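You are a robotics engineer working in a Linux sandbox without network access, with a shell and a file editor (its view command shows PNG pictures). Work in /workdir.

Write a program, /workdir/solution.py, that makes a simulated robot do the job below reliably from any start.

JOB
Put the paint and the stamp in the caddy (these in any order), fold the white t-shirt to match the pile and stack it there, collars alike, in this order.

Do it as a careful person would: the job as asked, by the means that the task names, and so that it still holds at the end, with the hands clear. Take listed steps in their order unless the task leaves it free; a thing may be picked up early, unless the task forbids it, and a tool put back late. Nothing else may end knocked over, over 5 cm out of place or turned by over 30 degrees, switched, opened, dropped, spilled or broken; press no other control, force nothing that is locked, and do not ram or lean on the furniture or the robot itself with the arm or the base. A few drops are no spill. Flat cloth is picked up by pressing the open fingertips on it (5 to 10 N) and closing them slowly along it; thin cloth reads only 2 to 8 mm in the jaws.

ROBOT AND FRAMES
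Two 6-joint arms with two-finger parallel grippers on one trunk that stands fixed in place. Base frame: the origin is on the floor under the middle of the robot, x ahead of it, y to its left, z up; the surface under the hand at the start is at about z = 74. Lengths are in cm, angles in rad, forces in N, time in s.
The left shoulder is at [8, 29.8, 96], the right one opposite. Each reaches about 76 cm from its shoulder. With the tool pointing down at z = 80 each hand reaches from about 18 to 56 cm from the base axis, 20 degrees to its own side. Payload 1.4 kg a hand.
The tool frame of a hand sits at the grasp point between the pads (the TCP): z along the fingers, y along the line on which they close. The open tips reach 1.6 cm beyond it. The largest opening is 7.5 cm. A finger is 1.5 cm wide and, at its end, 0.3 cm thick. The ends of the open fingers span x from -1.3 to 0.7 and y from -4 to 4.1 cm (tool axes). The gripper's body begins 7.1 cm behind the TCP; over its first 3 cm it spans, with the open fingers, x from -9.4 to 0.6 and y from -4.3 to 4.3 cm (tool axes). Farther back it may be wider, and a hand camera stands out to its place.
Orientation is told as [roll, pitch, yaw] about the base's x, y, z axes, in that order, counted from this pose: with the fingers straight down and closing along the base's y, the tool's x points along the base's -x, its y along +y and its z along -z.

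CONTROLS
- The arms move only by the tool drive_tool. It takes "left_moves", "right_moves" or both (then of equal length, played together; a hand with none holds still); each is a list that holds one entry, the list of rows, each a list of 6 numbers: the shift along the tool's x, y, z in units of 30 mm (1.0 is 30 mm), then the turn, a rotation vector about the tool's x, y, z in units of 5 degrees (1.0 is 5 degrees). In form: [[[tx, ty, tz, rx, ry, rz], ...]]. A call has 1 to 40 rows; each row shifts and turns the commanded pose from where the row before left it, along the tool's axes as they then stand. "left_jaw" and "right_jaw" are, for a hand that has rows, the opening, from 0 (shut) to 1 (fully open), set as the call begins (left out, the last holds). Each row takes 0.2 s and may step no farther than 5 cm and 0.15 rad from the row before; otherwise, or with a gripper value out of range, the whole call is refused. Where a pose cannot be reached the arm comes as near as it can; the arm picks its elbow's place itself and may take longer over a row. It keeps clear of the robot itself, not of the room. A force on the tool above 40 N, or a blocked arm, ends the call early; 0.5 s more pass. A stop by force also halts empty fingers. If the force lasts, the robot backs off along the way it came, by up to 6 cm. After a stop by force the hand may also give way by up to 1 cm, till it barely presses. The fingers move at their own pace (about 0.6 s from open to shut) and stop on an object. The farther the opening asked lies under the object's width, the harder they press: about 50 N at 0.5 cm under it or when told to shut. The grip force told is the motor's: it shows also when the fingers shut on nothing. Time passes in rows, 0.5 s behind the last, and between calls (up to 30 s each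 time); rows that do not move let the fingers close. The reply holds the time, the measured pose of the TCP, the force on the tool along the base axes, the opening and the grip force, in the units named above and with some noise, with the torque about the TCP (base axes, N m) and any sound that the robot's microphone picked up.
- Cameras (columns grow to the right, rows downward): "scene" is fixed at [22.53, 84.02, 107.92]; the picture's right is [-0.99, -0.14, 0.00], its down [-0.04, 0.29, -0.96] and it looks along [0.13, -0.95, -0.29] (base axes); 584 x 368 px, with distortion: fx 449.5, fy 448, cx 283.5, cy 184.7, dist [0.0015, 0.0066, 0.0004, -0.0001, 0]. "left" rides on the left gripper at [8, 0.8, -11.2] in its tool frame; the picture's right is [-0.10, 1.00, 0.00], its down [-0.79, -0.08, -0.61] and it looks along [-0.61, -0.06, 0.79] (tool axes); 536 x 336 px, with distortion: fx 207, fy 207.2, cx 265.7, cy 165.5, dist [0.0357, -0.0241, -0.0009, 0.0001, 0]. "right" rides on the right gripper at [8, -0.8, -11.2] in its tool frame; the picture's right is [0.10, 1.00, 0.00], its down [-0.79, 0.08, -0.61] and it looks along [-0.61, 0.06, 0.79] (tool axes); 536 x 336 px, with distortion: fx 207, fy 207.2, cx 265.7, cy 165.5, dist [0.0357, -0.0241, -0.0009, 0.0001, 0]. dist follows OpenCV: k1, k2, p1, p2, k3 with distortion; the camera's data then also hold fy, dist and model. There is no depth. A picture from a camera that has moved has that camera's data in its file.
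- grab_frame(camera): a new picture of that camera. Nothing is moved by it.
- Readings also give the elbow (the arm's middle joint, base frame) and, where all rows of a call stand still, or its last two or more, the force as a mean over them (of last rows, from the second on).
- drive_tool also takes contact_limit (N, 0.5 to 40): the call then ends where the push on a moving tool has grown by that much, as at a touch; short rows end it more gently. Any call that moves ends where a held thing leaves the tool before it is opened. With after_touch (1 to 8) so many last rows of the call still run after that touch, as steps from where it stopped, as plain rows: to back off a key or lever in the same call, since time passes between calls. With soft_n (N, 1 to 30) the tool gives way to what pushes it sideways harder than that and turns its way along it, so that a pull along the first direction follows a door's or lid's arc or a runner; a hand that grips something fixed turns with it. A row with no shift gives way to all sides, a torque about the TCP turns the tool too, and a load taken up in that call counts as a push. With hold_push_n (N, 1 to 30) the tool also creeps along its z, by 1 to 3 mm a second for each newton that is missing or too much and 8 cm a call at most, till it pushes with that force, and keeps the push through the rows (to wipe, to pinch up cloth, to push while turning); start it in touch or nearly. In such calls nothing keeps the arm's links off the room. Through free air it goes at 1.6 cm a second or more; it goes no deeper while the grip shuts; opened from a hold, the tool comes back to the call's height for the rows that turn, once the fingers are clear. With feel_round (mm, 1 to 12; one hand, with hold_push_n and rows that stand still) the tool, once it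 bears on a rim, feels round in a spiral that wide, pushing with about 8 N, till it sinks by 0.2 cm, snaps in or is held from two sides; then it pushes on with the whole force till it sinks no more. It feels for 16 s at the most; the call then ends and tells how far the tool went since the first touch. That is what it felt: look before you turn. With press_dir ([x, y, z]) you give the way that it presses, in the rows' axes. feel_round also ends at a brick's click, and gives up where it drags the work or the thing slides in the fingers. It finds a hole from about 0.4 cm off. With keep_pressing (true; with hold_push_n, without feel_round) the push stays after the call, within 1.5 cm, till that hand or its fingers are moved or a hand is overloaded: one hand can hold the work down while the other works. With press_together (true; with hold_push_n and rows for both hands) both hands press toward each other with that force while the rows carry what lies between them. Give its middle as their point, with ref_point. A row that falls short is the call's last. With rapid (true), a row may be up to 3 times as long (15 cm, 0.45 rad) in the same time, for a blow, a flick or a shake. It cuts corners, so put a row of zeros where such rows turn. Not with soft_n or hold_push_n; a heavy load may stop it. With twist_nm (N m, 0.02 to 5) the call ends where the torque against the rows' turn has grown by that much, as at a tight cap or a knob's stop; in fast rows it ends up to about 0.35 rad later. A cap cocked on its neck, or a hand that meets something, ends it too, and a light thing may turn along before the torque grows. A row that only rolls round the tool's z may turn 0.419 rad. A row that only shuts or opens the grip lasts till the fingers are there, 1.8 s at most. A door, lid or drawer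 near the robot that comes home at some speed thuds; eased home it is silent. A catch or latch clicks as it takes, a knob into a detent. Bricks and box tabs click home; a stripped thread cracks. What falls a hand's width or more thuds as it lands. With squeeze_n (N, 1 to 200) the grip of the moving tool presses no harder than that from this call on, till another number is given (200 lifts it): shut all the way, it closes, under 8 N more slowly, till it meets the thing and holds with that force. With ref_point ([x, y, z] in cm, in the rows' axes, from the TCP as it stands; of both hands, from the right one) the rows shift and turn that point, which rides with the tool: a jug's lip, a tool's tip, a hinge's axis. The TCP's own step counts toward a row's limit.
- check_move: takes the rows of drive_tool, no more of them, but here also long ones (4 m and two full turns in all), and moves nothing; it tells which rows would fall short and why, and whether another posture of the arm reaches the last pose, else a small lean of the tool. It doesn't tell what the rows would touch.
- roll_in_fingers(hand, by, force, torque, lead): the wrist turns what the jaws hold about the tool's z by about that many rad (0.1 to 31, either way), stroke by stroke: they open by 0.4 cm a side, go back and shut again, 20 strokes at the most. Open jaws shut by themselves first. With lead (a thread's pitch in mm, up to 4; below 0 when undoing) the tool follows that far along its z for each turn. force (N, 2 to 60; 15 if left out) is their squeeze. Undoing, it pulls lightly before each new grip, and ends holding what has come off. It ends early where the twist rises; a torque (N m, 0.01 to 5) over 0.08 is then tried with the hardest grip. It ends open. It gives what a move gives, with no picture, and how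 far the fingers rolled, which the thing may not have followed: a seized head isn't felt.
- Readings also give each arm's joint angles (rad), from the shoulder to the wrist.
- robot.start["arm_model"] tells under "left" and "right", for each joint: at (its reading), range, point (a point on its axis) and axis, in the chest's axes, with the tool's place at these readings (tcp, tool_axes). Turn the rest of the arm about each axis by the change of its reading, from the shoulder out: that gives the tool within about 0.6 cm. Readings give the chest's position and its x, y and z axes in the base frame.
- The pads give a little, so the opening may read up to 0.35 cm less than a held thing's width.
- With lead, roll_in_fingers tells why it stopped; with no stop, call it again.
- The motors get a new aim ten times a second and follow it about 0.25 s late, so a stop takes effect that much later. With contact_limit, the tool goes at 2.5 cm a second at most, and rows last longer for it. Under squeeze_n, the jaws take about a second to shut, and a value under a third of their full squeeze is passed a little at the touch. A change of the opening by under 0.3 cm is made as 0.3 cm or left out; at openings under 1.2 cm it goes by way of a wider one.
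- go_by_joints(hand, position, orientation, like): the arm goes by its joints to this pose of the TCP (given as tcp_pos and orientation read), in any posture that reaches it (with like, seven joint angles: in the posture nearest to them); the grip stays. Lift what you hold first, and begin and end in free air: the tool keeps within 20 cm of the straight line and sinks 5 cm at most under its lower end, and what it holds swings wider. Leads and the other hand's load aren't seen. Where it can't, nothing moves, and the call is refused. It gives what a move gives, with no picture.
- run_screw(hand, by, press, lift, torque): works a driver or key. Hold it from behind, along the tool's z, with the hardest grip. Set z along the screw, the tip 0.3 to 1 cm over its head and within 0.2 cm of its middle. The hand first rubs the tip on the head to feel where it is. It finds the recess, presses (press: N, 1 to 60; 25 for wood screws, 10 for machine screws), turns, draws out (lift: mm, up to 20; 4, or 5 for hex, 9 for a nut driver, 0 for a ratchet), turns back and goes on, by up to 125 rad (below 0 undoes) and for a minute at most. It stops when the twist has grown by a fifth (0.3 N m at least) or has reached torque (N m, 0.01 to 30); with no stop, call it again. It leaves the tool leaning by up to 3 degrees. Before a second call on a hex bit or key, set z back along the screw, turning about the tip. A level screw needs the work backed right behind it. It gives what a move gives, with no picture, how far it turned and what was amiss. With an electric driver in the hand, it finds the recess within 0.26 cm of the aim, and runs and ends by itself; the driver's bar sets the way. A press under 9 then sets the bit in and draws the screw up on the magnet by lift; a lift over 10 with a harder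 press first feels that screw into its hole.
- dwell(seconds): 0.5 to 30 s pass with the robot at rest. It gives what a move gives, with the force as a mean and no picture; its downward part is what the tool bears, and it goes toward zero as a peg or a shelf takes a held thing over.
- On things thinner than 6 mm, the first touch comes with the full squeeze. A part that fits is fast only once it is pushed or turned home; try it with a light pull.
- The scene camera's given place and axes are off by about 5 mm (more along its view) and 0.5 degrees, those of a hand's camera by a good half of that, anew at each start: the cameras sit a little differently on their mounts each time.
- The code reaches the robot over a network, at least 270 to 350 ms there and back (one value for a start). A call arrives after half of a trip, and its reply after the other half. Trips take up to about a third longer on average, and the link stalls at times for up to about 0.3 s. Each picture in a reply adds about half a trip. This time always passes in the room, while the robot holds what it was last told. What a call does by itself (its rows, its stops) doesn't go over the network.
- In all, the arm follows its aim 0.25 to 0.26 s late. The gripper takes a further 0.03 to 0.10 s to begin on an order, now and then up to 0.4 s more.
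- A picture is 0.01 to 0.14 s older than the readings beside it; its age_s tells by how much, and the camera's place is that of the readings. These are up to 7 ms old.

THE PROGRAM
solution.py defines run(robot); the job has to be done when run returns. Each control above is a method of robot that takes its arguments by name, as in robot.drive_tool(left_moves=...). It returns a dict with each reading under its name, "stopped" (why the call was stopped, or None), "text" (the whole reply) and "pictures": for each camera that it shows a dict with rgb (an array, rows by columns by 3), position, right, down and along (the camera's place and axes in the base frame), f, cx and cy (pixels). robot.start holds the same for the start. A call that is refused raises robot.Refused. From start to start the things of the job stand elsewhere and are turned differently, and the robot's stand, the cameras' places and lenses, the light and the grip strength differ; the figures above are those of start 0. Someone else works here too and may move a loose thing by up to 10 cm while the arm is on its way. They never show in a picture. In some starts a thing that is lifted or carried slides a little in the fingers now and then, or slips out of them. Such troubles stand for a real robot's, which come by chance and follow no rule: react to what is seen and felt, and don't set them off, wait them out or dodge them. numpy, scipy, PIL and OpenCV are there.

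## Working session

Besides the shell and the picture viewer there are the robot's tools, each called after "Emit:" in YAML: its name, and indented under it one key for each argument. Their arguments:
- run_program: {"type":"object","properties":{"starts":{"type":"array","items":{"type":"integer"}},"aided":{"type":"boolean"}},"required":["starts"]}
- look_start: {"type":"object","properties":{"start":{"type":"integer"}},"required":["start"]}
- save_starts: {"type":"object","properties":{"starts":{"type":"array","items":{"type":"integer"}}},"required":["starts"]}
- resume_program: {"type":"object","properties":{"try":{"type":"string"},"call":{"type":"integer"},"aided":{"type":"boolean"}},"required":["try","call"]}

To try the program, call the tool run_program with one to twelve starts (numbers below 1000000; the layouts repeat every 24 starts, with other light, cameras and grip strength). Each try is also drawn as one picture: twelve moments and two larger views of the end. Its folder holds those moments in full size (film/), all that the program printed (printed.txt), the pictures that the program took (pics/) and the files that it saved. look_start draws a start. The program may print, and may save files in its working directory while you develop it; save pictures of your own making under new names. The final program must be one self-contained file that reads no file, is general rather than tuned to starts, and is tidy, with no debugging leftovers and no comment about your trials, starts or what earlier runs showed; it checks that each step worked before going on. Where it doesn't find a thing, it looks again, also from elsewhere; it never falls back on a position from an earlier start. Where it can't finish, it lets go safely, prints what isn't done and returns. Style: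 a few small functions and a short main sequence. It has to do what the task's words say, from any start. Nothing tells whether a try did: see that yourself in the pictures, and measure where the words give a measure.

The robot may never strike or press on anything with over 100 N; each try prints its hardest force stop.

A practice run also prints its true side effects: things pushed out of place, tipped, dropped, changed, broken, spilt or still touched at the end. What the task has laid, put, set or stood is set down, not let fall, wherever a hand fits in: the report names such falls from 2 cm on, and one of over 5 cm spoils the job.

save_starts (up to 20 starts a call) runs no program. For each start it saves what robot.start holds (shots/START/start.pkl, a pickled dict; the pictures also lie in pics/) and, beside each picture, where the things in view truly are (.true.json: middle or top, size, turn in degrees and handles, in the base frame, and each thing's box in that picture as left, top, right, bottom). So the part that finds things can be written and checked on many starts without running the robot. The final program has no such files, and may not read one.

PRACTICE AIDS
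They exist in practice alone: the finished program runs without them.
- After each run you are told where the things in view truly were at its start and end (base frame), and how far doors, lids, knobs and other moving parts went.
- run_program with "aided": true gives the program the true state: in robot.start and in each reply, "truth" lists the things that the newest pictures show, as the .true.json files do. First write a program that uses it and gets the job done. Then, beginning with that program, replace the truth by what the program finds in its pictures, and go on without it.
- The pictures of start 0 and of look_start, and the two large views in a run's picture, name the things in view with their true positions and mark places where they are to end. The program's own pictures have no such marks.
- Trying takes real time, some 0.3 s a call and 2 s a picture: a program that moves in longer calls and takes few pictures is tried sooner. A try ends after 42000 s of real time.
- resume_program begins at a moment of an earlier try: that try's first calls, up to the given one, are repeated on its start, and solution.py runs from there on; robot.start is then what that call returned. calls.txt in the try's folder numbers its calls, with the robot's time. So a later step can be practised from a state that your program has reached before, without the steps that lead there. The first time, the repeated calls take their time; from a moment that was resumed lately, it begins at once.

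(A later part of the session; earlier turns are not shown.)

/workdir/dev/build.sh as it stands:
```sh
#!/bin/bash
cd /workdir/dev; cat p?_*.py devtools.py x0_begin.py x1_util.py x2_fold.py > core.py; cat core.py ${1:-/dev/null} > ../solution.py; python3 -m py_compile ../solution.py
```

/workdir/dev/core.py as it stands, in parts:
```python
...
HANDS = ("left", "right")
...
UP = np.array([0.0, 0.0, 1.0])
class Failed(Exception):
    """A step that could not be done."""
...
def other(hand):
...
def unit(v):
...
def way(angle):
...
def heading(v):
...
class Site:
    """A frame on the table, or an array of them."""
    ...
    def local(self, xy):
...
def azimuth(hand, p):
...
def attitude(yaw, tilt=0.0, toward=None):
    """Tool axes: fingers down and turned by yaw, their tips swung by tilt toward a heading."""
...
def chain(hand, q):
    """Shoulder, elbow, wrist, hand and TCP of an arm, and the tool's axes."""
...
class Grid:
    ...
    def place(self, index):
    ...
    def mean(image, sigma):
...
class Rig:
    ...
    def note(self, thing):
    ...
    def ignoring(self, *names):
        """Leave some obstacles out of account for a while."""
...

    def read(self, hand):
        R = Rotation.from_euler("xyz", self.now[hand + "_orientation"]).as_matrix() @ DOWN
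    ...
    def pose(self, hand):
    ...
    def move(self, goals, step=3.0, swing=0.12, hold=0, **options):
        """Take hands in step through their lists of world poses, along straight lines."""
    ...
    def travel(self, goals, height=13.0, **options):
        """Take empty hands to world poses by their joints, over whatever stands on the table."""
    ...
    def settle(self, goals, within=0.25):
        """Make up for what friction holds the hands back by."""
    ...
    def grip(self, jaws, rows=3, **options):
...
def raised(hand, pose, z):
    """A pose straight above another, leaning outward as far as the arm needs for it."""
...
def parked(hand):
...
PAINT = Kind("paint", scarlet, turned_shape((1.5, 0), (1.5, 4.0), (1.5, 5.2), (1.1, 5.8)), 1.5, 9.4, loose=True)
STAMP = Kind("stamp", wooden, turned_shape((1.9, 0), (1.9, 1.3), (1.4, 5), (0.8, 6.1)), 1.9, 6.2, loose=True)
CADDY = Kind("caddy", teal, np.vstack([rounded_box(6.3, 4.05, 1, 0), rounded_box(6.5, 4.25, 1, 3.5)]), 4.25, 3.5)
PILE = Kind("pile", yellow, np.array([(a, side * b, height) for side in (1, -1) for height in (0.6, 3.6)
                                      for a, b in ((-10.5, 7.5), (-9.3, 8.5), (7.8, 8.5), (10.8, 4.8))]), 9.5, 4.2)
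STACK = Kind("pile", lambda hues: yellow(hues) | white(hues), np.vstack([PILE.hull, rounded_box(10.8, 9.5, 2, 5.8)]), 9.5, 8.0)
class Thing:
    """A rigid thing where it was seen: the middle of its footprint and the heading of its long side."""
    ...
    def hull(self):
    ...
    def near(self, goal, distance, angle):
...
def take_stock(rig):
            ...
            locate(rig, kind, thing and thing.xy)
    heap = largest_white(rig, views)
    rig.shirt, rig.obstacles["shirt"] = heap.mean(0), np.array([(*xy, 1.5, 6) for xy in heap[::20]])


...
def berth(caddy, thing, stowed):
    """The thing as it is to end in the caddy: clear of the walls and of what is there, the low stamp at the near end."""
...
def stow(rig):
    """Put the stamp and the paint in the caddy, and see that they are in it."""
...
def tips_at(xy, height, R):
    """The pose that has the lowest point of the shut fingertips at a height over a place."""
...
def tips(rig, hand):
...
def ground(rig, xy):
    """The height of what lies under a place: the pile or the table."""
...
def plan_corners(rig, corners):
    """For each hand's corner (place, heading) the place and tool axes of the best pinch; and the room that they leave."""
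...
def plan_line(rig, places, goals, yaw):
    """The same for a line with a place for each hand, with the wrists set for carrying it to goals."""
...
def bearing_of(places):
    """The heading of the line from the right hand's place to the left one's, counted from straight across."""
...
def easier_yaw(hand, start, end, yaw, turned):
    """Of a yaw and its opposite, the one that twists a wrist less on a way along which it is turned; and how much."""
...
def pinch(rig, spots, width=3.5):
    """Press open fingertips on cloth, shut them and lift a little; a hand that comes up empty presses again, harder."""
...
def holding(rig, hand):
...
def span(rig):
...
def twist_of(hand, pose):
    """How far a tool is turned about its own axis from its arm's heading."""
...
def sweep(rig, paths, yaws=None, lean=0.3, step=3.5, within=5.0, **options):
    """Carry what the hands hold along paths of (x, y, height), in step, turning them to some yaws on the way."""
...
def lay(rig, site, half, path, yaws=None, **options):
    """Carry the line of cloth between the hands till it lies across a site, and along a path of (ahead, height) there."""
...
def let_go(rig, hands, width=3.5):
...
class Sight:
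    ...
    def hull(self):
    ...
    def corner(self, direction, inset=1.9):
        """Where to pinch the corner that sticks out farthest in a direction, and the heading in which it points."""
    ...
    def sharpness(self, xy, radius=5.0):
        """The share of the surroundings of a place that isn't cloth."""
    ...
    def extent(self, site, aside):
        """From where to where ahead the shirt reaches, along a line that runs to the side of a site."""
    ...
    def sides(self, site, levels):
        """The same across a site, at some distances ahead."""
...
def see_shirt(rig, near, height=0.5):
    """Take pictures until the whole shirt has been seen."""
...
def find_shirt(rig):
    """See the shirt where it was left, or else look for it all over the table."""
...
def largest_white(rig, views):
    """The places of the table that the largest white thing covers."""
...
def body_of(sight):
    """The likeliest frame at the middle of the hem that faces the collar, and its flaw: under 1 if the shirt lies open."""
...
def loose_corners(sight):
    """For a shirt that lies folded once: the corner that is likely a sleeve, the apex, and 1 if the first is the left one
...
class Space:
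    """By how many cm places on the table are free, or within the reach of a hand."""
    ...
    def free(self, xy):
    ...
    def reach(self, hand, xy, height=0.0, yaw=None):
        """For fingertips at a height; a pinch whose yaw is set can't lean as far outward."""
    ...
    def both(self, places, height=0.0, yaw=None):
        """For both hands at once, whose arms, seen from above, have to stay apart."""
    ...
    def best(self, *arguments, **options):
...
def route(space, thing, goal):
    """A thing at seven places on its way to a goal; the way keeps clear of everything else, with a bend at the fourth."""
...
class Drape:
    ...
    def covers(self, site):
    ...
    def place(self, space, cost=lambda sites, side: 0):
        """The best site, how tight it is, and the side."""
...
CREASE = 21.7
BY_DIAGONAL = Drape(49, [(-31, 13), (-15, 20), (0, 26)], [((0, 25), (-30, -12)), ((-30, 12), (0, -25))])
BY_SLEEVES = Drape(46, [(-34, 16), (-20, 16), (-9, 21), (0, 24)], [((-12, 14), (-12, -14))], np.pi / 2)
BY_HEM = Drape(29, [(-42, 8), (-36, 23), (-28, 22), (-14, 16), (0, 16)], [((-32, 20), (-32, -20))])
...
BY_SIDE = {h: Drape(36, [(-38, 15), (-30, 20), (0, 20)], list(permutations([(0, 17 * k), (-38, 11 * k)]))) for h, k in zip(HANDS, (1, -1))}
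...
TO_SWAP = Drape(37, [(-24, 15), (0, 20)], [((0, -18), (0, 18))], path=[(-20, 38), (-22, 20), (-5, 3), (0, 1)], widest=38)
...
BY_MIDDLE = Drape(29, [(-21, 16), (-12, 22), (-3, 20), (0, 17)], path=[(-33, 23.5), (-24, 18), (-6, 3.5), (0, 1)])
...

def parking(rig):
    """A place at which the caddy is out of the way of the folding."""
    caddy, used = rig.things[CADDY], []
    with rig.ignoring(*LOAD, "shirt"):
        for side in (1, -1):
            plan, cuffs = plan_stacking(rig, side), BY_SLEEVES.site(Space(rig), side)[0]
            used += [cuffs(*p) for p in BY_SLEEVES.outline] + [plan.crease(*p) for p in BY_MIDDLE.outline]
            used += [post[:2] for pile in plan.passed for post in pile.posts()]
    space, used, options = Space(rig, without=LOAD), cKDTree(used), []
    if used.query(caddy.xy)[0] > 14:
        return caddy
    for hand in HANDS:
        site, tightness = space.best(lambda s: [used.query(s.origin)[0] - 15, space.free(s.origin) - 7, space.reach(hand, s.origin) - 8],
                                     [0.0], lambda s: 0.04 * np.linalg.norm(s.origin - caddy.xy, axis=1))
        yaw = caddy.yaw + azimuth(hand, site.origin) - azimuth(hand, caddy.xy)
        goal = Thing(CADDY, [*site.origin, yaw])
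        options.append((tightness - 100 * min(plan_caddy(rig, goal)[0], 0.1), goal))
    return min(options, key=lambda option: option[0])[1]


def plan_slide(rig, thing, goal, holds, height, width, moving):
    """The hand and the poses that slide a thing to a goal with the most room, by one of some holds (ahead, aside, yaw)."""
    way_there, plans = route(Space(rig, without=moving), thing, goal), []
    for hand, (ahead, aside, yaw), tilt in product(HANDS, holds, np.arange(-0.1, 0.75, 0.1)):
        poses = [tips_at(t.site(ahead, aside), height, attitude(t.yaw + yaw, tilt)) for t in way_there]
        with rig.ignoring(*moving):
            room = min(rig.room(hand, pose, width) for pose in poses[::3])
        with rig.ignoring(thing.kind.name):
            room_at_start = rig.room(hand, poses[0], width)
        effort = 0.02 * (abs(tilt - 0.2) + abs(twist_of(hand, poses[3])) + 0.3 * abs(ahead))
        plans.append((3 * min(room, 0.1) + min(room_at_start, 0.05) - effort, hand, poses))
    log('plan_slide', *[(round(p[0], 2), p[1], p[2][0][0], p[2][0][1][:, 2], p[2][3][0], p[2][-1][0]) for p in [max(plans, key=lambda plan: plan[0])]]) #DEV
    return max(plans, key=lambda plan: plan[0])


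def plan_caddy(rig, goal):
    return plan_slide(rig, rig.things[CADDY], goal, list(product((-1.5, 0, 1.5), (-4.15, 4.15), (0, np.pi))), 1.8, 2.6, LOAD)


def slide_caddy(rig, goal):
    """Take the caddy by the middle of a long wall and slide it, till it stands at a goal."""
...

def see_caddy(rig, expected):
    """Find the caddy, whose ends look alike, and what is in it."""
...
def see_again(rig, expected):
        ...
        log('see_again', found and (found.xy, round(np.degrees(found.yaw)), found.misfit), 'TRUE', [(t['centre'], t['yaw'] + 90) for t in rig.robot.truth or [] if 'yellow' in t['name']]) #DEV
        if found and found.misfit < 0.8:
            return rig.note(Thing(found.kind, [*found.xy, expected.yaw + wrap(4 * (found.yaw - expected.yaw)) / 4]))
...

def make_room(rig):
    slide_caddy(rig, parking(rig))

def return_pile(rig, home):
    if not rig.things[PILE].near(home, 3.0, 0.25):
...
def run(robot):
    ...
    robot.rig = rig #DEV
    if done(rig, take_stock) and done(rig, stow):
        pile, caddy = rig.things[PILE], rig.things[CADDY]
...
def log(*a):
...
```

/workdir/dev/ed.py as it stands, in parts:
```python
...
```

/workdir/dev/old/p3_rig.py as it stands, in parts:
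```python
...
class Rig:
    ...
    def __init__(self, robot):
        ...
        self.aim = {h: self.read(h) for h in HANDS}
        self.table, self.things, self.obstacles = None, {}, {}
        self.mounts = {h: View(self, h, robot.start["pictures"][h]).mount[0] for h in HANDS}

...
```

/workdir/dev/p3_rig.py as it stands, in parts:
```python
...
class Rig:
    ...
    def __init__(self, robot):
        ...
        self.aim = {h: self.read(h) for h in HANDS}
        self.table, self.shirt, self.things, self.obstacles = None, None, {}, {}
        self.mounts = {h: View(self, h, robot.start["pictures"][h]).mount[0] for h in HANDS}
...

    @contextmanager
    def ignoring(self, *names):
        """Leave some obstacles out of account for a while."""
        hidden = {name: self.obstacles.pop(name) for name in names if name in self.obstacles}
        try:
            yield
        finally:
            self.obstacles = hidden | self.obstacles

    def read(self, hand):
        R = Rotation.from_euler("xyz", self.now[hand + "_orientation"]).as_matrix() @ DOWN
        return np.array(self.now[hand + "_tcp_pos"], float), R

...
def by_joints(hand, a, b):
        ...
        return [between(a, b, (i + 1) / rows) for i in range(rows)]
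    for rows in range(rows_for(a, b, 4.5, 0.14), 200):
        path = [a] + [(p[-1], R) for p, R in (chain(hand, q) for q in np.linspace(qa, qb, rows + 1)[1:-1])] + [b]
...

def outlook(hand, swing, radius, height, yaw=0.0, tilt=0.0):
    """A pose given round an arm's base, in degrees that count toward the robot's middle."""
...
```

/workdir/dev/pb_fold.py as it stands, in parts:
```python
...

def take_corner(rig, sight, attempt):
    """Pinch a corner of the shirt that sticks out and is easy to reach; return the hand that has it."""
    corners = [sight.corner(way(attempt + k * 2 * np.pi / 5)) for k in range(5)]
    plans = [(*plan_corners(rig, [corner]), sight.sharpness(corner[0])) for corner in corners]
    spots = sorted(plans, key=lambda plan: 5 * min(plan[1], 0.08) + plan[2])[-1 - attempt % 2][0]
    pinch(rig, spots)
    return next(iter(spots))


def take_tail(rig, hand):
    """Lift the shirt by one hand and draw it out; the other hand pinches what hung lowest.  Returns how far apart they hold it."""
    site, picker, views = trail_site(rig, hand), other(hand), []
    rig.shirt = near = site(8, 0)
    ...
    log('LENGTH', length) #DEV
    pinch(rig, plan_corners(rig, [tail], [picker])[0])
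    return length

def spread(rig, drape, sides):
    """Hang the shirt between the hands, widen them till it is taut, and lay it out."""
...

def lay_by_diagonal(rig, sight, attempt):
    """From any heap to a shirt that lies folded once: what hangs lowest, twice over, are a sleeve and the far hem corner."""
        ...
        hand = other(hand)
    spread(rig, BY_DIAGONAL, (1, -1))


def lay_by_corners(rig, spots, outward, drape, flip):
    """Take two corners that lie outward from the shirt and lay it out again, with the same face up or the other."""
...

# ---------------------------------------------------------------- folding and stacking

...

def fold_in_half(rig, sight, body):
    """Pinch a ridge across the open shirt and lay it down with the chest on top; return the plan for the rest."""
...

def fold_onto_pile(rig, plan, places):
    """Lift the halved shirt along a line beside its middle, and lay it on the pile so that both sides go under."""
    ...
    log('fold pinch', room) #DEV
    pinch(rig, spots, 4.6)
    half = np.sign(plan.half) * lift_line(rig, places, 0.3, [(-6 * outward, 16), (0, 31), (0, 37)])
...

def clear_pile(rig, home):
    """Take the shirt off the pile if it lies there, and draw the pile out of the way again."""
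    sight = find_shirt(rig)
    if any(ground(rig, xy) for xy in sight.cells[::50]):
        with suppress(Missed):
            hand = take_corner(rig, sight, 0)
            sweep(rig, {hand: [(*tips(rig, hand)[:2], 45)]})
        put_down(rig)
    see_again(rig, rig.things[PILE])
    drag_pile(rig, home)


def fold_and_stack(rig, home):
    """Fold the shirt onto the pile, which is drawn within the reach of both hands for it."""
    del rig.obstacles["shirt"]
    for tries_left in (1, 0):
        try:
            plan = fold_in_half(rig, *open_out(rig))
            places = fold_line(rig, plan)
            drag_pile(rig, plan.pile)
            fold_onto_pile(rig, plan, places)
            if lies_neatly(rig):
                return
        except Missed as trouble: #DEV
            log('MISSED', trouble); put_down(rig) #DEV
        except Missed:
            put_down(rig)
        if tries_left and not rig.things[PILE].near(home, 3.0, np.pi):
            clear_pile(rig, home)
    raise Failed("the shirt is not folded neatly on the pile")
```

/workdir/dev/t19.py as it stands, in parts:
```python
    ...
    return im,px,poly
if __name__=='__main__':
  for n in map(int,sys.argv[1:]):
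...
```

View /workdir/dev/v.png

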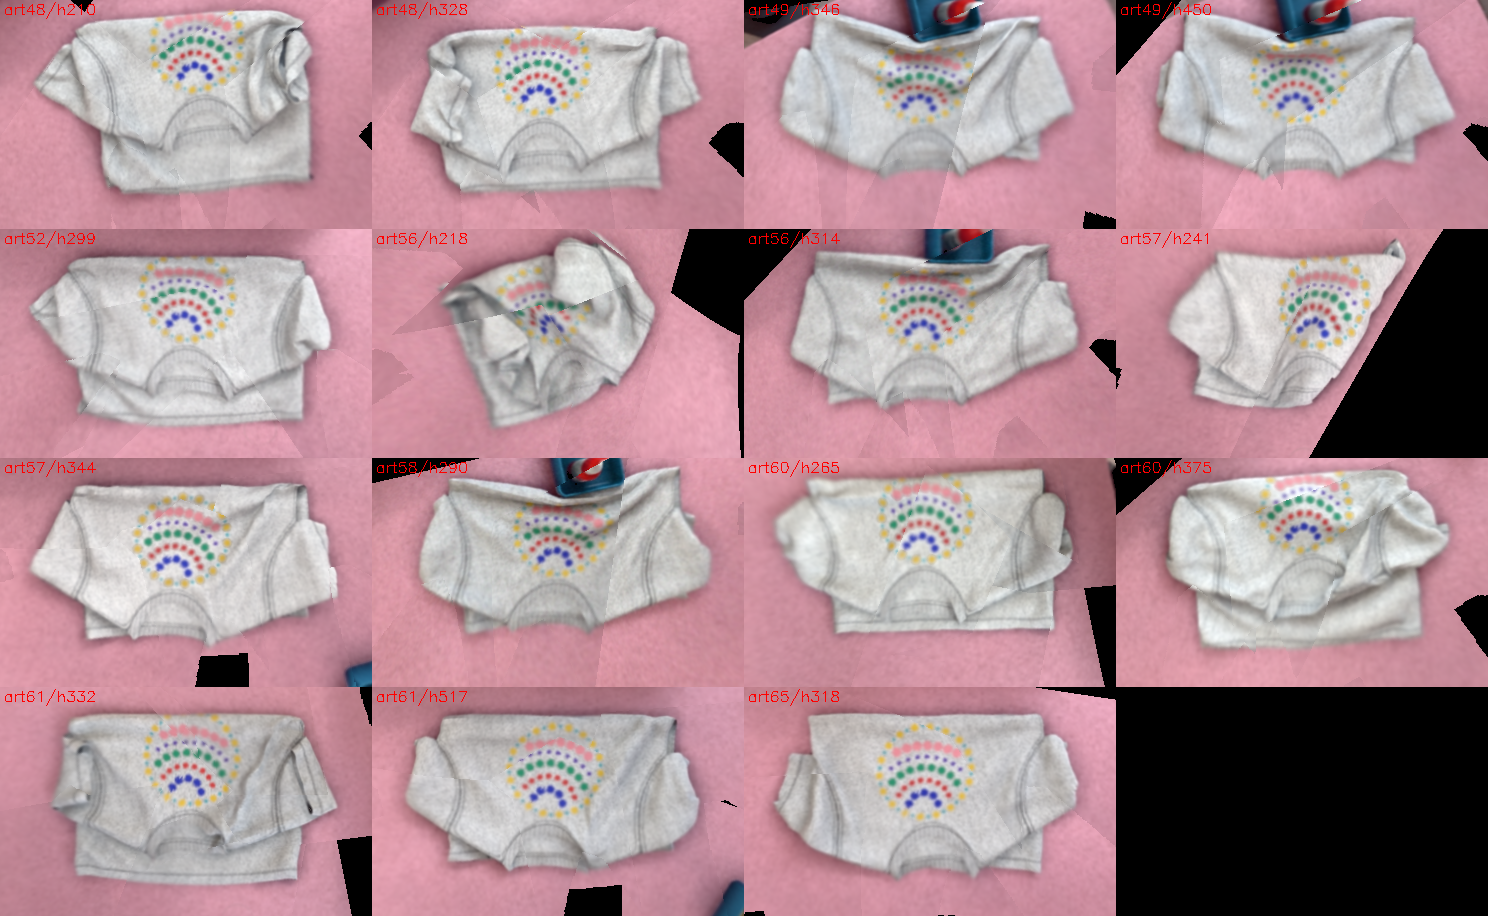

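```bash
cd /workdir/dev && cat > /tmp/e1.py <<'EOF'
import sys; sys.path.insert(0,'/workdir/dev')
from ed import *
f='pb_fold.py'
cut(f,'def take_corner','def take_tail','''def take_corner(rig, sight, attempt):
    """Pinch a corner of the shirt that sticks out and is easy to reach; return the hand that has it."""
    plans = []
    for xy, yaw in (sight.corner(way(attempt + k * 2 * np.pi / 5), 2.6) for k in range(5)):
        spots, room = max((plan_corners(rig, {h: (xy, yaw)}) for h in HANDS), key=lambda plan: plan[1])
        plans.append((5 * min(room, 0.08) + sight.sharpness(xy), spots))
    spots = sorted(plans, key=lambda plan: plan[0])[-1 - attempt % 2][1]
    pinch(rig, spots)
    return next(iter(spots))


''')
sub(f,'plan_corners(rig, [tail], [picker])[0]','plan_corners(rig, {picker: tail})[0]')
cut(f,'def spread','def lay_by_diagonal','''def spread(rig, drape):
    """Hang the shirt between the hands, widen them till it is taut, and lay it out; return the site and the side."""
    now = bearing_of({h: tips(rig, h) for h in HANDS})
    site, _, side = (plan_opening(rig) if drape is BY_SLEEVES
                     else drape.place(Space(rig), lambda s, side: 0.3 * (bearing_of(s.ends(0, side)) - now) ** 2))
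    log('spread', site.origin, round(site.angle, 2), side, round(_, 1)) #DEV
    rig.shirt = site(-drape.length / 2, 0)
    yaws = {h: easier_yaw(h, xy, xy, heading(unit(xy - site.origin) + site.ahead), 0)[0] for h, xy in site.ends(0, 20 * side).items()}
    for width in np.arange(np.clip(span(rig), min(drape.width - 6, 30), drape.width - 2), drape.widest, 3.5):
        lay(rig, site, side * width / 2, drape.path[:1], yaws, within=9)
        log('gap', width, span(rig)) #DEV
        if width - span(rig) > 2.6:
            break
    lay(rig, site, side * (span(rig) + 0.5) / 2, drape.path[1:], yaws)
    let_go(rig, HANDS)
    return site, side


''')
sub(f,'spread(rig, BY_DIAGONAL, (1, -1))','spread(rig, BY_DIAGONAL)')
cut(f,'def lay_by_corners','# ---------------------------------------------------------------- folding and stacking','''def handholds(sight, side, cuffs):
    """Corners for both hands, and a drape, by which the shirt gets nearer to lying face up by its sleeves; the best first.

    Where that is known, cuffs tell each hand the direction in which its sleeve sticks out.
    """
    def both_ways(corners, drapes):
        return list(zip((dict(zip(HANDS, corners)), dict(zip(HANDS, corners[::-1]))), drapes))

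    (body, flaw), loose, facing = body_of(sight), loose_corners(sight), -side if sight.emblem() is None else side
    if flaw < 1.5 or (body and sight.area > 1150 and not cuffs):
        sleeves, hem = ([sight.corner(unit(k * body.aside + lead * body.ahead)) for k in (facing, -facing)] for lead in (0.2, -1))
        return both_ways(sleeves, (BY_SLEEVES, TO_SWAP)) + both_ways(hem, (BY_HEM, BY_HEM))
    if cuffs:
        return both_ways([sight.corner(cuffs[h]) for h in HANDS], (BY_SLEEVES, TO_SWAP))
    if not loose:
        return []
    if np.linalg.norm(loose[0][0] - loose[1][0]) >= 34:
        return both_ways(loose[:2][::facing * loose[2]], (BY_SLEEVES, TO_SWAP))
    return sorted(both_ways(loose[:2], BY_SIDE.values()), key=lambda hold: -hold[0]["left"][0][1])


def lay_by_corners(rig, holds):
    """Lay the shirt out by the first of some handholds that the hands can reach; return its drape, or None."""
    for corners, drape in holds:
        spots, room = plan_corners(rig, corners)
        log('   hold', [k for k, v in globals().items() if v is drape], corners['left'][0], corners['right'][0], round(room, 2)) #DEV
        if room > -0.02:
            pinch(rig, spots)
            site, side = spread(rig, drape)
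            if drape is TO_SWAP:
                rig.cuffs = {h: unit(xy - site.origin) for h, xy in site.ends(0.4, -side).items()}
            return drape
    return None


def ready(rig, sight, side):
    """Whether the shirt lies open with its face up, where both hands reach its waist."""
    body, flaw = body_of(sight)
    return flaw < 1 and sight.emblem() is not None and Space(rig).both(body.ends(CREASE, 14 * side), 0, body.angle + np.pi / 2) > -3


def open_out(rig, side):
    """Handle the shirt till it has been laid by its sleeves and is ready for folding; return its sight."""
    drape, in_a_row = None, 0
    for attempt in range(14):
        sight = find_shirt(rig)
        log('LIE', attempt, 'area', sight.area, 'face', sight.emblem() is not None, 'flaw', round(body_of(sight)[1], 2), 'cuffs', bool(rig.cuffs), 'ready', ready(rig, sight, side)); draw(rig, sight, f'o{rig.robot.n}', [c for hold in handholds(sight, side, rig.cuffs)[:1] for c in hold[0].values()]) #DEV
        if drape is BY_SLEEVES and ready(rig, sight, side):
            return sight
        in_time(rig) #DEV
        holds = handholds(sight, side, rig.cuffs) if in_a_row < 5 else []
        drape, rig.cuffs, in_a_row = None, None, in_a_row + 1
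        with recovering(rig):
            drape = lay_by_corners(rig, holds)
            if not drape:
                in_a_row = 0
                lay_by_diagonal(rig, sight, attempt)
    raise Failed("the shirt could not be opened out")


''')
sub(f,'def take_corner','''@contextmanager
def recovering(rig):
    """If something is missed, put the shirt down and go on."""
    try:
        yield
    except Missed as trouble: #DEV
        log('MISSED', trouble); put_down(rig) #DEV
    except Missed:
        put_down(rig)


def take_corner''')
cut(f,'def fold_in_half','def fold_onto_pile','''def fold_in_half(rig, sight, side):
    """Pinch a ridge across the open shirt and lay it down with the chest on top; return the plan for the rest."""
    body = body_of(sight)[0]
    across, plan = Site(body(CREASE, 0), body.angle + np.pi / 2), plan_stacking(rig, side, body.angle)[0]
    low, high = sight.extent(across, 1.5)
    ends, goals = dict(zip(HANDS, [across(high - 1.3, 0), across(low + 1.3, 0)][::side])), plan.crease.ends(0, -14 * side)
    log('PLAN side', side, 'held', plan.side, 'collar', plan.collar, 'pile', plan.pile.xy, 'crease', plan.crease.origin, plan.crease.angle, plan.dev) #DEV
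    pinch(rig, plan_line(rig, ends, goals, across.angle)[0], 3.6)
    half = -side * lift_line(rig, ends, 0.6, [(0, 13), (0, 25)])
    rig.shirt = plan.crease(-11, 0)
    lay(rig, plan.crease, half, BY_MIDDLE.path[:1], lean=0.1, hold=3)
    lay(rig, plan.crease, half, BY_MIDDLE.path[1:], lean=0.1, step=2.5)
    let_go(rig, HANDS, 2.4)
    rig.cuffs = {h: unit(xy - plan.crease(2, 0)) for h, xy in goals.items()}
    return plan


def fold_line(sight, plan, leeway):
    """The places at which the hands take the halved shirt for the last fold; None if its halves don't lie on each other."""
    site, asides, aside = plan.crease, np.arange(-11, 12, 2.0), -FOLD_LINE * plan.side
    for _ in range(2):
        slope, offset = np.polyfit(asides, [sight.extent(site, b)[1] for b in asides], 1)
        site = Site(site(offset, 0), site.angle - np.arctan(slope))
        edges = sight.sides(site, [-2])[0]
        site = Site(site(0, np.mean(edges)), site.angle)
    depths, emblem = [-sight.extent(site, k * aside)[0] for k in (0.9, -0.9, 1.7, -1.7)], sight.emblem()
    log('HALVED', site.origin, site.angle, 'depths', np.array(depths), 'width', np.ptp(edges), 'print', emblem is not None and site.local(emblem), 'area', sight.area) #DEV
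    if emblem is None:
        return None
    # The print tells where the collar half ends; the hem half is shorter by as much as that is longer.
    behind, beside = site.local(emblem)
    if max(abs(behind + 7.8) / 0.8, abs(beside) / 1.3, abs(depths[0] - depths[1]) / 1.5, abs(np.ptp(edges) - 33) / 2.5) > leeway:
        return None
    shorter = 20.6 - abs(behind + 7.5) - 0.8 * (depths[2] < depths[3] - 0.5)
    return dict(zip(HANDS, [site(1.3 - shorter, aside), site(sight.extent(site, aside)[1] - 1.2, aside)][::plan.collar]))


def halve(rig):
    """Open the shirt out and halve it till that has gone well; return its sight, the plan and the places for the last fold."""
    side = plan_opening(rig)[2]
    for attempt in range(6):
        with recovering(rig):
            plan = fold_in_half(rig, open_out(rig, side), side)
            sight = see_shirt(rig, rig.shirt, 1.0)
            places = fold_line(sight, plan, 1 + 0.2 * attempt)
            draw(rig, sight, f'h{rig.robot.n}') #DEV
            if places:
                return sight, plan, places
    raise Failed("the shirt could not be folded in half")


''')
sub(f,'pinch(rig, spots, 4.6)','pinch(rig, spots, 5.4)')
cut(f,'def clear_pile',None,'''def clear_pile(rig, home):
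    """Take the shirt off the pile if it lies there, and draw the pile out of the way again."""
    for _ in range(4):
        sight = see_shirt(rig, rig.things[PILE].xy, PILE.height + 1)
        covered = np.array([xy for xy in sight.cells[::16] if ground(rig, xy)])
        if len(covered) < 8:
            break
        middle = covered[np.argmin(np.linalg.norm(covered - covered.mean(0), axis=1))]
        spots = max((plan_corners(rig, {h: (middle, azimuth(h, middle))}) for h in HANDS), key=lambda plan: plan[1])[0]
        with suppress(Missed):
            pinch(rig, spots, 5.0)
            sweep(rig, {h: [(*middle, 45)] for h in spots})
        put_down(rig)
    see_again(rig, rig.things[PILE])
    drag_pile(rig, home)


def fold_and_stack(rig, home):
    """Fold the shirt onto the pile, which is drawn within the reach of both hands for it."""
    del rig.obstacles["shirt"]
    for attempt in range(4):
        if attempt:
            in_time(rig, 1500) #DEV
            clear_pile(rig, home)
        sight, plan, places = halve(rig)
        with recovering(rig):
            with rig.minding("shirt", sight.cells[::80], 3):
                drag_pile(rig, plan.pile)
            rig.cuffs = None
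            fold_onto_pile(rig, plan, places)
            if lies_neatly(rig):
                return
    raise Failed("the shirt is not folded neatly on the pile")
''')
f='p3_rig.py'
sub(f,'self.table, self.shirt, self.things, self.obstacles = None, None, {}, {}','self.table, self.shirt, self.cuffs, self.things, self.obstacles = None, None, None, {}, {}')
cut(f,'    for rows in range(rows_for(a, b, 4.5, 0.14), 200):','def outlook','''    for rows in range(rows_for(a, b, 4.5, 0.14), 100):
        path = [a] + [(p[-1], R) for p, R in (chain(hand, q) for q in np.linspace(qa, qb, rows + 1)[1:-1])] + [b]
        path = [(np.array([*p[:2], max(p[2], min(a[0][2], b[0][2]))]), R) for p, R in path]
        counts = [rows_for(s, t, 4.8, 0.145) for s, t in zip(path, path[1:])]
        if max(counts[1:-1], default=1) == 1:
            break
    return [between(s, t, (i + 1) / count) for s, t, count in zip(path, path[1:], counts) for i in range(count)]


''')
EOF
python3 /tmp/e1.py; grep -n "obstacles\[\"shirt\"\]\|ignoring(.*shirt" p?_*.py
```

```text
p6_stow.py:40:    rig.shirt, rig.obstacles["shirt"] = heap.mean(0), np.array([(*xy, 1.5, 6) for xy in heap[::20]])
pa_move.py:11:    with rig.ignoring(*LOAD, "shirt"):
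pb_fold.py:264:    del rig.obstacles["shirt"]
```

```bash
cd /workdir/dev && cat > /tmp/e2.py <<'EOF'
import sys; sys.path.insert(0,'/workdir/dev')
from ed import *
f='pb_fold.py'
sub(f,'''            pinch(rig, spots)
            site, side = spread(rig, drape)
''','''            pinch(rig, spots)
            rig.cuffs = None
            site, side = spread(rig, drape)
''')
sub(f,'''        drape, rig.cuffs, in_a_row = None, None, in_a_row + 1
''','''        drape, in_a_row = None, in_a_row + 1
''')
sub(f,'''                in_a_row = 0
''','''                rig.cuffs, in_a_row = None, 0
''')
sub(f,'rig.minding("shirt", sight.cells[::80], 3)','rig.minding(sight.cells[::80], 3)')
sub(f,'''    del rig.obstacles["shirt"]
''','')
f='p3_rig.py'
sub(f,'''    def read(self, hand):''','''    @contextmanager
    def minding(self, cloth, height):
        """Count places that the shirt covers as an obstacle for a while."""
        self.obstacles["shirt"] = np.array([(*xy, 1.5, height) for xy in cloth])
        try:
            yield
        finally:
            del self.obstacles["shirt"]

    def read(self, hand):''')
sub(f,'self.table, self.shirt, self.cuffs, self.things, self.obstacles = None, None, None, {}, {}','''self.table, self.things, self.obstacles = None, {}, {}
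        self.heap, self.shirt, self.cuffs = None, None, None''')
f='p6_stow.py'
sub(f,'''    heap = largest_white(rig, views)
    rig.shirt, rig.obstacles["shirt"] = heap.mean(0), np.array([(*xy, 1.5, 6) for xy in heap[::20]])
''','''    rig.heap = largest_white(rig, views)[::20]
    rig.shirt = rig.heap.mean(0)
''')
f='pa_move.py'
cut(f,'def parking','def see_caddy','''def parking(rig):
    """A place to which one hand can slide the caddy out of the way of the folding; where it stands, if that is as good."""
    caddy, space = rig.things[CADDY], Space(rig, without=LOAD)
    options = [(workplace(rig)[0] - 1, caddy)]
    with rig.ignoring(*LOAD):
        tight, used = workplace(rig)
    for hand in HANDS:
        site, more = space.best(lambda s: [cKDTree(used).query(s.origin)[0] - 13, space.free(s.origin) - 7, space.reach(hand, s.origin) - 6],
                                [0.0], lambda s: 0.02 * np.linalg.norm(s.origin - caddy.xy, axis=1))
        goal = Thing(CADDY, [*site.origin, caddy.yaw + azimuth(hand, site.origin) - azimuth(hand, caddy.xy)])
        options.append((tight + more + 200 * max(0.02 - plan_caddy(rig, goal)[0], 0), goal))
    log('parking', [(round(t, 1), c.xy) for t, c in options]) #DEV
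    return min(options, key=lambda option: option[0])[1]


def plan_slide(rig, thing, goal, holds, height, width, moving):
    """The room, the hand and the poses of the best way to slide a thing to a goal, by one of some holds (ahead, aside, yaw)."""
    way_there, plans = route(Space(rig, without=moving), thing, goal), []
    for hand, (ahead, aside, yaw), tilt in product(HANDS, holds, np.arange(-0.1, 0.85, 0.1)):
        poses = [tips_at(t.site(ahead, aside), height, attitude(t.yaw + yaw, tilt)) for t in way_there]
        with rig.ignoring(*moving):
            room = min(rig.room(hand, pose, width) for pose in poses[1:] + [(p + 3 * UP, R) for p, R in poses[::6]])
        with rig.ignoring(thing.kind.name):
            room_at_start = rig.room(hand, poses[0], width)
        effort = 0.02 * (abs(tilt - 0.2) + abs(twist_of(hand, poses[3])) + 0.3 * abs(ahead))
        plans.append((3 * min(room, 0.1) + min(room_at_start, 0.05) - effort, room, hand, poses))
    log('plan_slide', *[(round(p[0], 2), round(p[1], 2), p[2], p[3][0][0], p[3][0][1][:, 2], p[3][3][0], p[3][-1][0]) for p in [max(plans, key=lambda plan: plan[0])]]) #DEV
    return max(plans, key=lambda plan: plan[0])[1:]


def plan_caddy(rig, goal):
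    return plan_slide(rig, rig.things[CADDY], goal, list(product((-1.5, 0, 1.5), (-4.15, 4.15), (0, np.pi))), 1.8, 2.6, LOAD)


def slide_caddy(rig, goal):
    """Take the caddy by the middle of a long wall and slide it, till it stands at a goal."""
    for _ in range(5):
        if rig.things[CADDY].near(goal, 2.5, 0.25):
            return
        _, hand, poses = plan_caddy(rig, goal)
        p, R = poses[0]
        above = raised(hand, poses[0], p[2] + 10)
        rig.travel({hand: above, other(hand): parked(other(hand))}, jaws={hand: 2.6})
        rig.settle({hand: above})
        if rig.move({hand: [(p + 3 * UP, R), (p, R)]}, step=1.5):
            rig.grip({hand: 0}, rows=4, squeeze_n=15)
            if holding(rig, hand):
                rig.move({hand: [(q + 0.2 * UP, Q) for q, Q in poses[1:]]}, step=1.5, swing=0.06)
        rig.grip({hand: 2.6}, squeeze_n=200)
        p, R = rig.pose(hand)
        rig.move({hand: [raised(hand, (p, R), p[2] + rise) for rise in (4, 11)]}, step=2)
        see_caddy(rig, goal)
    if not rig.things[CADDY].near(goal, 4.0, 0.4):
        raise Failed("the caddy could not be moved")


''')
sub(f,'if found and found.misfit < 0.8:','if found and found.misfit < (1.5 if found.kind is STACK else 0.8):')
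f='pc_main.py'
cut(f,'def make_room','def return_pile','''def put_away(rig):
    with rig.minding(rig.heap, 6):
        stow(rig)


def make_room(rig):
    goal = parking(rig)
    with rig.minding(rig.heap, 6):
        slide_caddy(rig, goal)


''')
sub(f,'done(rig, stow)','done(rig, put_away)')
open('x1_util.py','a').write('''
def in_time(rig,need=0):
    if _time.time()-rig.robot.t0+need>LIMIT: raise Failed('out of wall time')
LIMIT=6500
''')
EOF
python3 /tmp/e2.py; ./build.sh e_full.py; cat > t20.py <<'EOF'
from core import *
import core,sys,time
from t19 import pic,S
from multiprocessing import Pool
class R: truth=None
def one(n):
    L=[]; core.log=lambda *a:L.append(a); rig,heap=S[n]; t0=time.time(); caddy=rig.things[CADDY]; home=rig.things[PILE]; rig.robot=R
    st=rig.note(berth(caddy,Thing(STAMP,[0,0,0]),[])); pa=rig.note(berth(caddy,Thing(PAINT,[0,0,0]),[st])); rig.obstacles.pop('shirt',0)
    im,px,poly=pic(rig); poly(heap[::20],(200,200,200))
    park=parking(rig); poly(park.hull(),(160,130,0)); msg=f'{n} {L[-1][1]} {time.time()-t0:.0f}s'
    if park is not caddy:
        with rig.minding(heap[::20],6): room,hand,poses=plan_caddy(rig,park)
        with rig.ignoring('caddy'): msg+=f' {hand} room {room:.2f} start {rig.room(hand,poses[0],2.6):.2f} tilt {np.arccos(-poses[0][1][2,2]):.1f} twist {twist_of(hand,poses[0]):.1f}'
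        cv2.polylines(im,[np.array([px(p[0]) for p in poses])],False,(160,130,0))
        rig.note(park); st=rig.note(berth(park,Thing(STAMP,[0,0,0]),[])); pa=rig.note(berth(park,Thing(PAINT,[0,0,0]),[st]))
        msg+=f' back {plan_caddy(rig,caddy)[0]:.2f}'
    t,used=workplace(rig); X,side,plan,tx,D,td,W,tw=rig.dev2
    poly(BY_SLEEVES.covers(X),(0,160,0),2); poly(BY_MIDDLE.covers(plan.crease),(0,0,0),2); poly(BY_DIAGONAL.covers(D),(200,150,255)); poly(TO_SWAP.covers(W),(255,200,150)); poly(plan.pile.hull(),(0,180,200))
    with rig.minding(BY_MIDDLE.covers(plan.crease),3): room,hand,poses=plan_slide(rig,home,plan.pile,[(0,0,k*np.pi/6) for k in range(12)],4.2,0,['pile'])
    cv2.polylines(im,[np.array([px(p[0]) for p in poses])],False,(0,180,200))
    msg+=f' | all {t:.1f} X {tx:.1f} {plan.dev[:3]} D {td:.1f} W {tw:.1f} drag {hand} {room:.2f}'
    cv2.putText(im,f'{n}',(5,42),0,.8,(0,0,255),2); return im[20:-25],msg
if __name__=='__main__':
    with Pool(2) as p: Q=p.map(one,range(24))
    for im,m in Q: print(m.replace('np.float64','').replace('array',''))
    T=[r[0] for r in Q]
    cv2.imwrite('v.png',cv2.resize(np.vstack([np.hstack(T[i:i+6]) for i in range(0,24,6)]),None,fx=.7,fy=.7,interpolation=cv2.INTER_AREA))
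EOF
time python3 t20.py
```

```text
0 [((14.5), ([37.86, 33.63])), ((10.2), ([54., 52.])), ((135.4), ([ 28., -62.]))] 7s left room 0.30 start -0.08 tilt 0.3 twist -0.2 back 0.42 | all 9.4 X 1.1 [2.8 1.7 4.3] D 0.4 W 2.9 drag right 0.80
1 [((27.7), ([46.12, 12.64])), ((18.6), ([56., 50.])), ((27.7), ([ 32., -74.]))] 7s left room 0.15 start -0.06 tilt 0.5 twist -0.5 back 0.25 | all 17.0 X 1.4 [5.9 2.  2.2] D 0.4 W 6.3 drag right 0.20
2 [((18.3), ([42.45, 23.51])), ((11.6), ([54., 50.])), ((47.1), ([ 32., -72.]))] 8s left room 0.56 start -0.08 tilt 0.3 twist 0.1 back 0.56 | all 10.6 X 1.0 [3.8 2.2 4.3] D 0.3 W 2.9 drag right 0.66
3 [((32.9), ([60.94, -6.85])), ((25.5), ([64., 26.])), ((22.6), ([ 50., -64.]))] 7s right room 0.15 start -0.11 tilt 0.6 twist -1.1 back 0.15 | all 20.5 X 4.3 [4.6 4.8 3.6] D 2.0 W 4.4 drag right 0.35
4 [((25.2), ([55.89, 10.38])), ((11.8), ([56., 50.])), ((12.0), ([ 32., -62.]))] 7s left room 0.39 start -0.04 tilt 0.3 twist 1.3 back 0.49 | all 10.4 X 1.1 [3.6 2.2 4.2] D 0.3 W 2.9 drag right 0.31
5 [((49.9), ([ 50.45, -20.54])), ((27.2), ([66., 26.])), ((23.3), ([ 46., -68.]))] 8s right room 0.12 start -0.12 tilt 0.6 twist -1.0 back 0.46 | all 21.8 X 3.5 [6.4 4.8 2.5] D 2.0 W 4.4 drag right 0.27
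6 [((13.5), ([30.87, 17.02])), ((11.9), ([54., 50.])), ((12.6), ([ 60., -38.]))] 7s left room 0.10 start -0.11 tilt 0.6 twist 1.1 back 0.10 | all 10.6 X 0.7 [4.9 1.3 3.6] D 0.2 W 2.9 drag right 0.67
7 [((34.1), ([ 65.74, -27.8 ])), ((170.7), ([62., 18.])), ((28.4), ([ 42., -72.]))] 7s right room 0.11 start -0.11 tilt 0.6 twist 0.9 back 0.11 | all 26.8 X 5.4 [4.9 5.7 0.1] D 3.2 W 5.8 drag right 0.14
8 [((16.1), ([50.36, 13.98])), ((12.9), ([26., 54.])), ((18.8), ([ 28., -74.]))] 7s left room 0.52 start -0.10 tilt 0.4 twist -1.0 back 0.52 | all 10.3 X 0.7 [5.4 0.8 5.5] D 0.2 W 2.9 drag right 0.68
9 [((16.0), ([53.83, 13.  ])), ((11.4), ([56., 48.])), ((12.1), ([ 32., -74.]))] 7s left room 0.29 start -0.09 tilt 0.3 twist 1.5 back 0.29 | all 10.2 X 0.6 [5.  1.  3.5] D 0.2 W 2.9 drag right 0.58
10 [((15.6), ([54.01, 16.88])), ((10.9), ([56., 50.])), ((159.7), ([ 60., -38.]))] 7s left room 0.13 start -0.08 tilt 0.5 twist -0.7 back 0.13 | all 9.6 X 0.6 [3.9 1.6 4.5] D 0.3 W 2.9 drag right 0.60
11 [((16.0), ([37.88, 18.49])), ((11.9), ([60., 44.])), ((11.8), ([ 28., -74.]))] 7s right room -0.20 start -0.18 tilt 0.2 twist -1.0 back 0.09 | all 9.8 X 0.6 [4.4 1.4 4.9] D 0.2 W 2.9 drag right 0.66
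12 [((10.1), ([42.65, 38.76])), ((9.3), ([32., 54.])), ((244.2), ([ 34., -58.]))] 8s left room 0.38 start -0.08 tilt 0.3 twist -0.4 back 0.38 | all 8.3 X 1.2 [2.7 0.5 5.7] D 0.8 W 2.9 drag right 0.68
13 [((17.2), ([47.22, 16.65])), ((11.9), ([56., 50.])), ((12.1), ([ 58., -38.]))] 7s left room 0.53 start -0.09 tilt 0.4 twist 0.5 back 0.23 | all 10.6 X 0.6 [5.  1.2 3.1] D 0.2 W 2.9 drag right 0.48
14 [((15.8), ([47.25, 24.86])), ((11.4), ([54., 52.])), ((21.1), ([ 62., -38.]))] 8s left room 0.39 start -0.06 tilt 0.3 twist 0.2 back 0.17 | all 10.5 X 0.7 [4.7 1.6 4.3] D 0.2 W 2.9 drag right 0.75
15 [((16.7), ([48.5 , 21.15])), ((13.4), ([54., 52.])), ((14.5), ([ 36., -72.]))] 7s left room 0.40 start -0.05 tilt 0.2 twist -1.1 back 0.50 | all 12.4 X 1.0 [4.7 2.1 4.7] D 0.3 W 4.1 drag right 0.12
16 [((13.8), ([37.48, 33.78])), ((10.6), ([54., 52.])), ((151.1), ([ 26., -70.]))] 7s left room 0.29 start -0.08 tilt 0.3 twist 0.0 back 0.21 | all 9.8 X 0.7 [4.  1.6 4.4] D 0.3 W 2.9 drag right 0.77
17 [((12.1), ([23.4 , 14.81])), ((13.6), ([54., 50.])), ((12.0), ([ 28., -70.]))] 8s right room -0.04 start -0.16 tilt 0.0 twist -0.8 back 0.08 | all 10.2 X 0.9 [3.8 2.  4.6] D 0.3 W 2.9 drag right 0.74
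18 [((31.2), ([41.56, 23.87])), ((11.4), ([30., 56.])), ((60.9), ([ 38., -50.]))] 8s left room 0.53 start -0.06 tilt 0.4 twist -1.4 back 0.55 | all 9.5 X 1.5 [3.  0.8 5.5] D 1.1 W 2.9 drag right 0.54
19 [((26.0), ([43.46, 32.59])), ((12.2), ([54., 52.])), ((119.1), ([ 50., -50.]))] 8s left room 0.52 start -0.10 tilt 0.5 twist -1.2 back 0.51 | all 11.2 X 2.0 [2.  1.7 4.1] D 1.0 W 4.1 drag right 0.79
20 [((11.8), ([32.45, 29.2 ])), ((10.0), ([52., 52.])), ((104.5), ([ 58., -40.]))] 8s left room 0.10 start -0.09 tilt 0.4 twist -0.3 back 0.22 | all 9.1 X 0.7 [3.5 1.2 4.2] D 0.5 W 2.9 drag right 0.13
21 [((54.0), ([ 58.93, -25.86])), ((179.6), ([64., 20.])), ((35.0), ([ 44., -70.]))] 8s right room 0.46 start -0.07 tilt 0.3 twist 0.8 back 0.38 | all 33.2 X 4.7 [7.5 9.6 0.2] D 3.6 W 5.9 drag right 0.53
22 [((43.8), ([42.21, -7.1 ])), ((27.4), ([66., 26.])), ((23.8), ([ 50., -64.]))] 8s right room 0.01 start -0.10 tilt 0.3 twist -1.3 back 0.25 | all 22.0 X 3.3 [6.4 5.2 2.6] D 2.0 W 4.4 drag right 0.19
23 [((18.0), ([54.02, 14.4 ])), ((13.2), ([58., 46.])), ((13.3), ([ 36., -72.]))] 8s left room 0.14 start -0.06 tilt 0.2 twist 1.4 back 0.12 | all 11.5 X 0.8 [4.7 1.  3.2] D 0.3 W 4.2 drag right 0.67
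real	2m39.988s
user	5m12.546s
sys	0m4.681s
```

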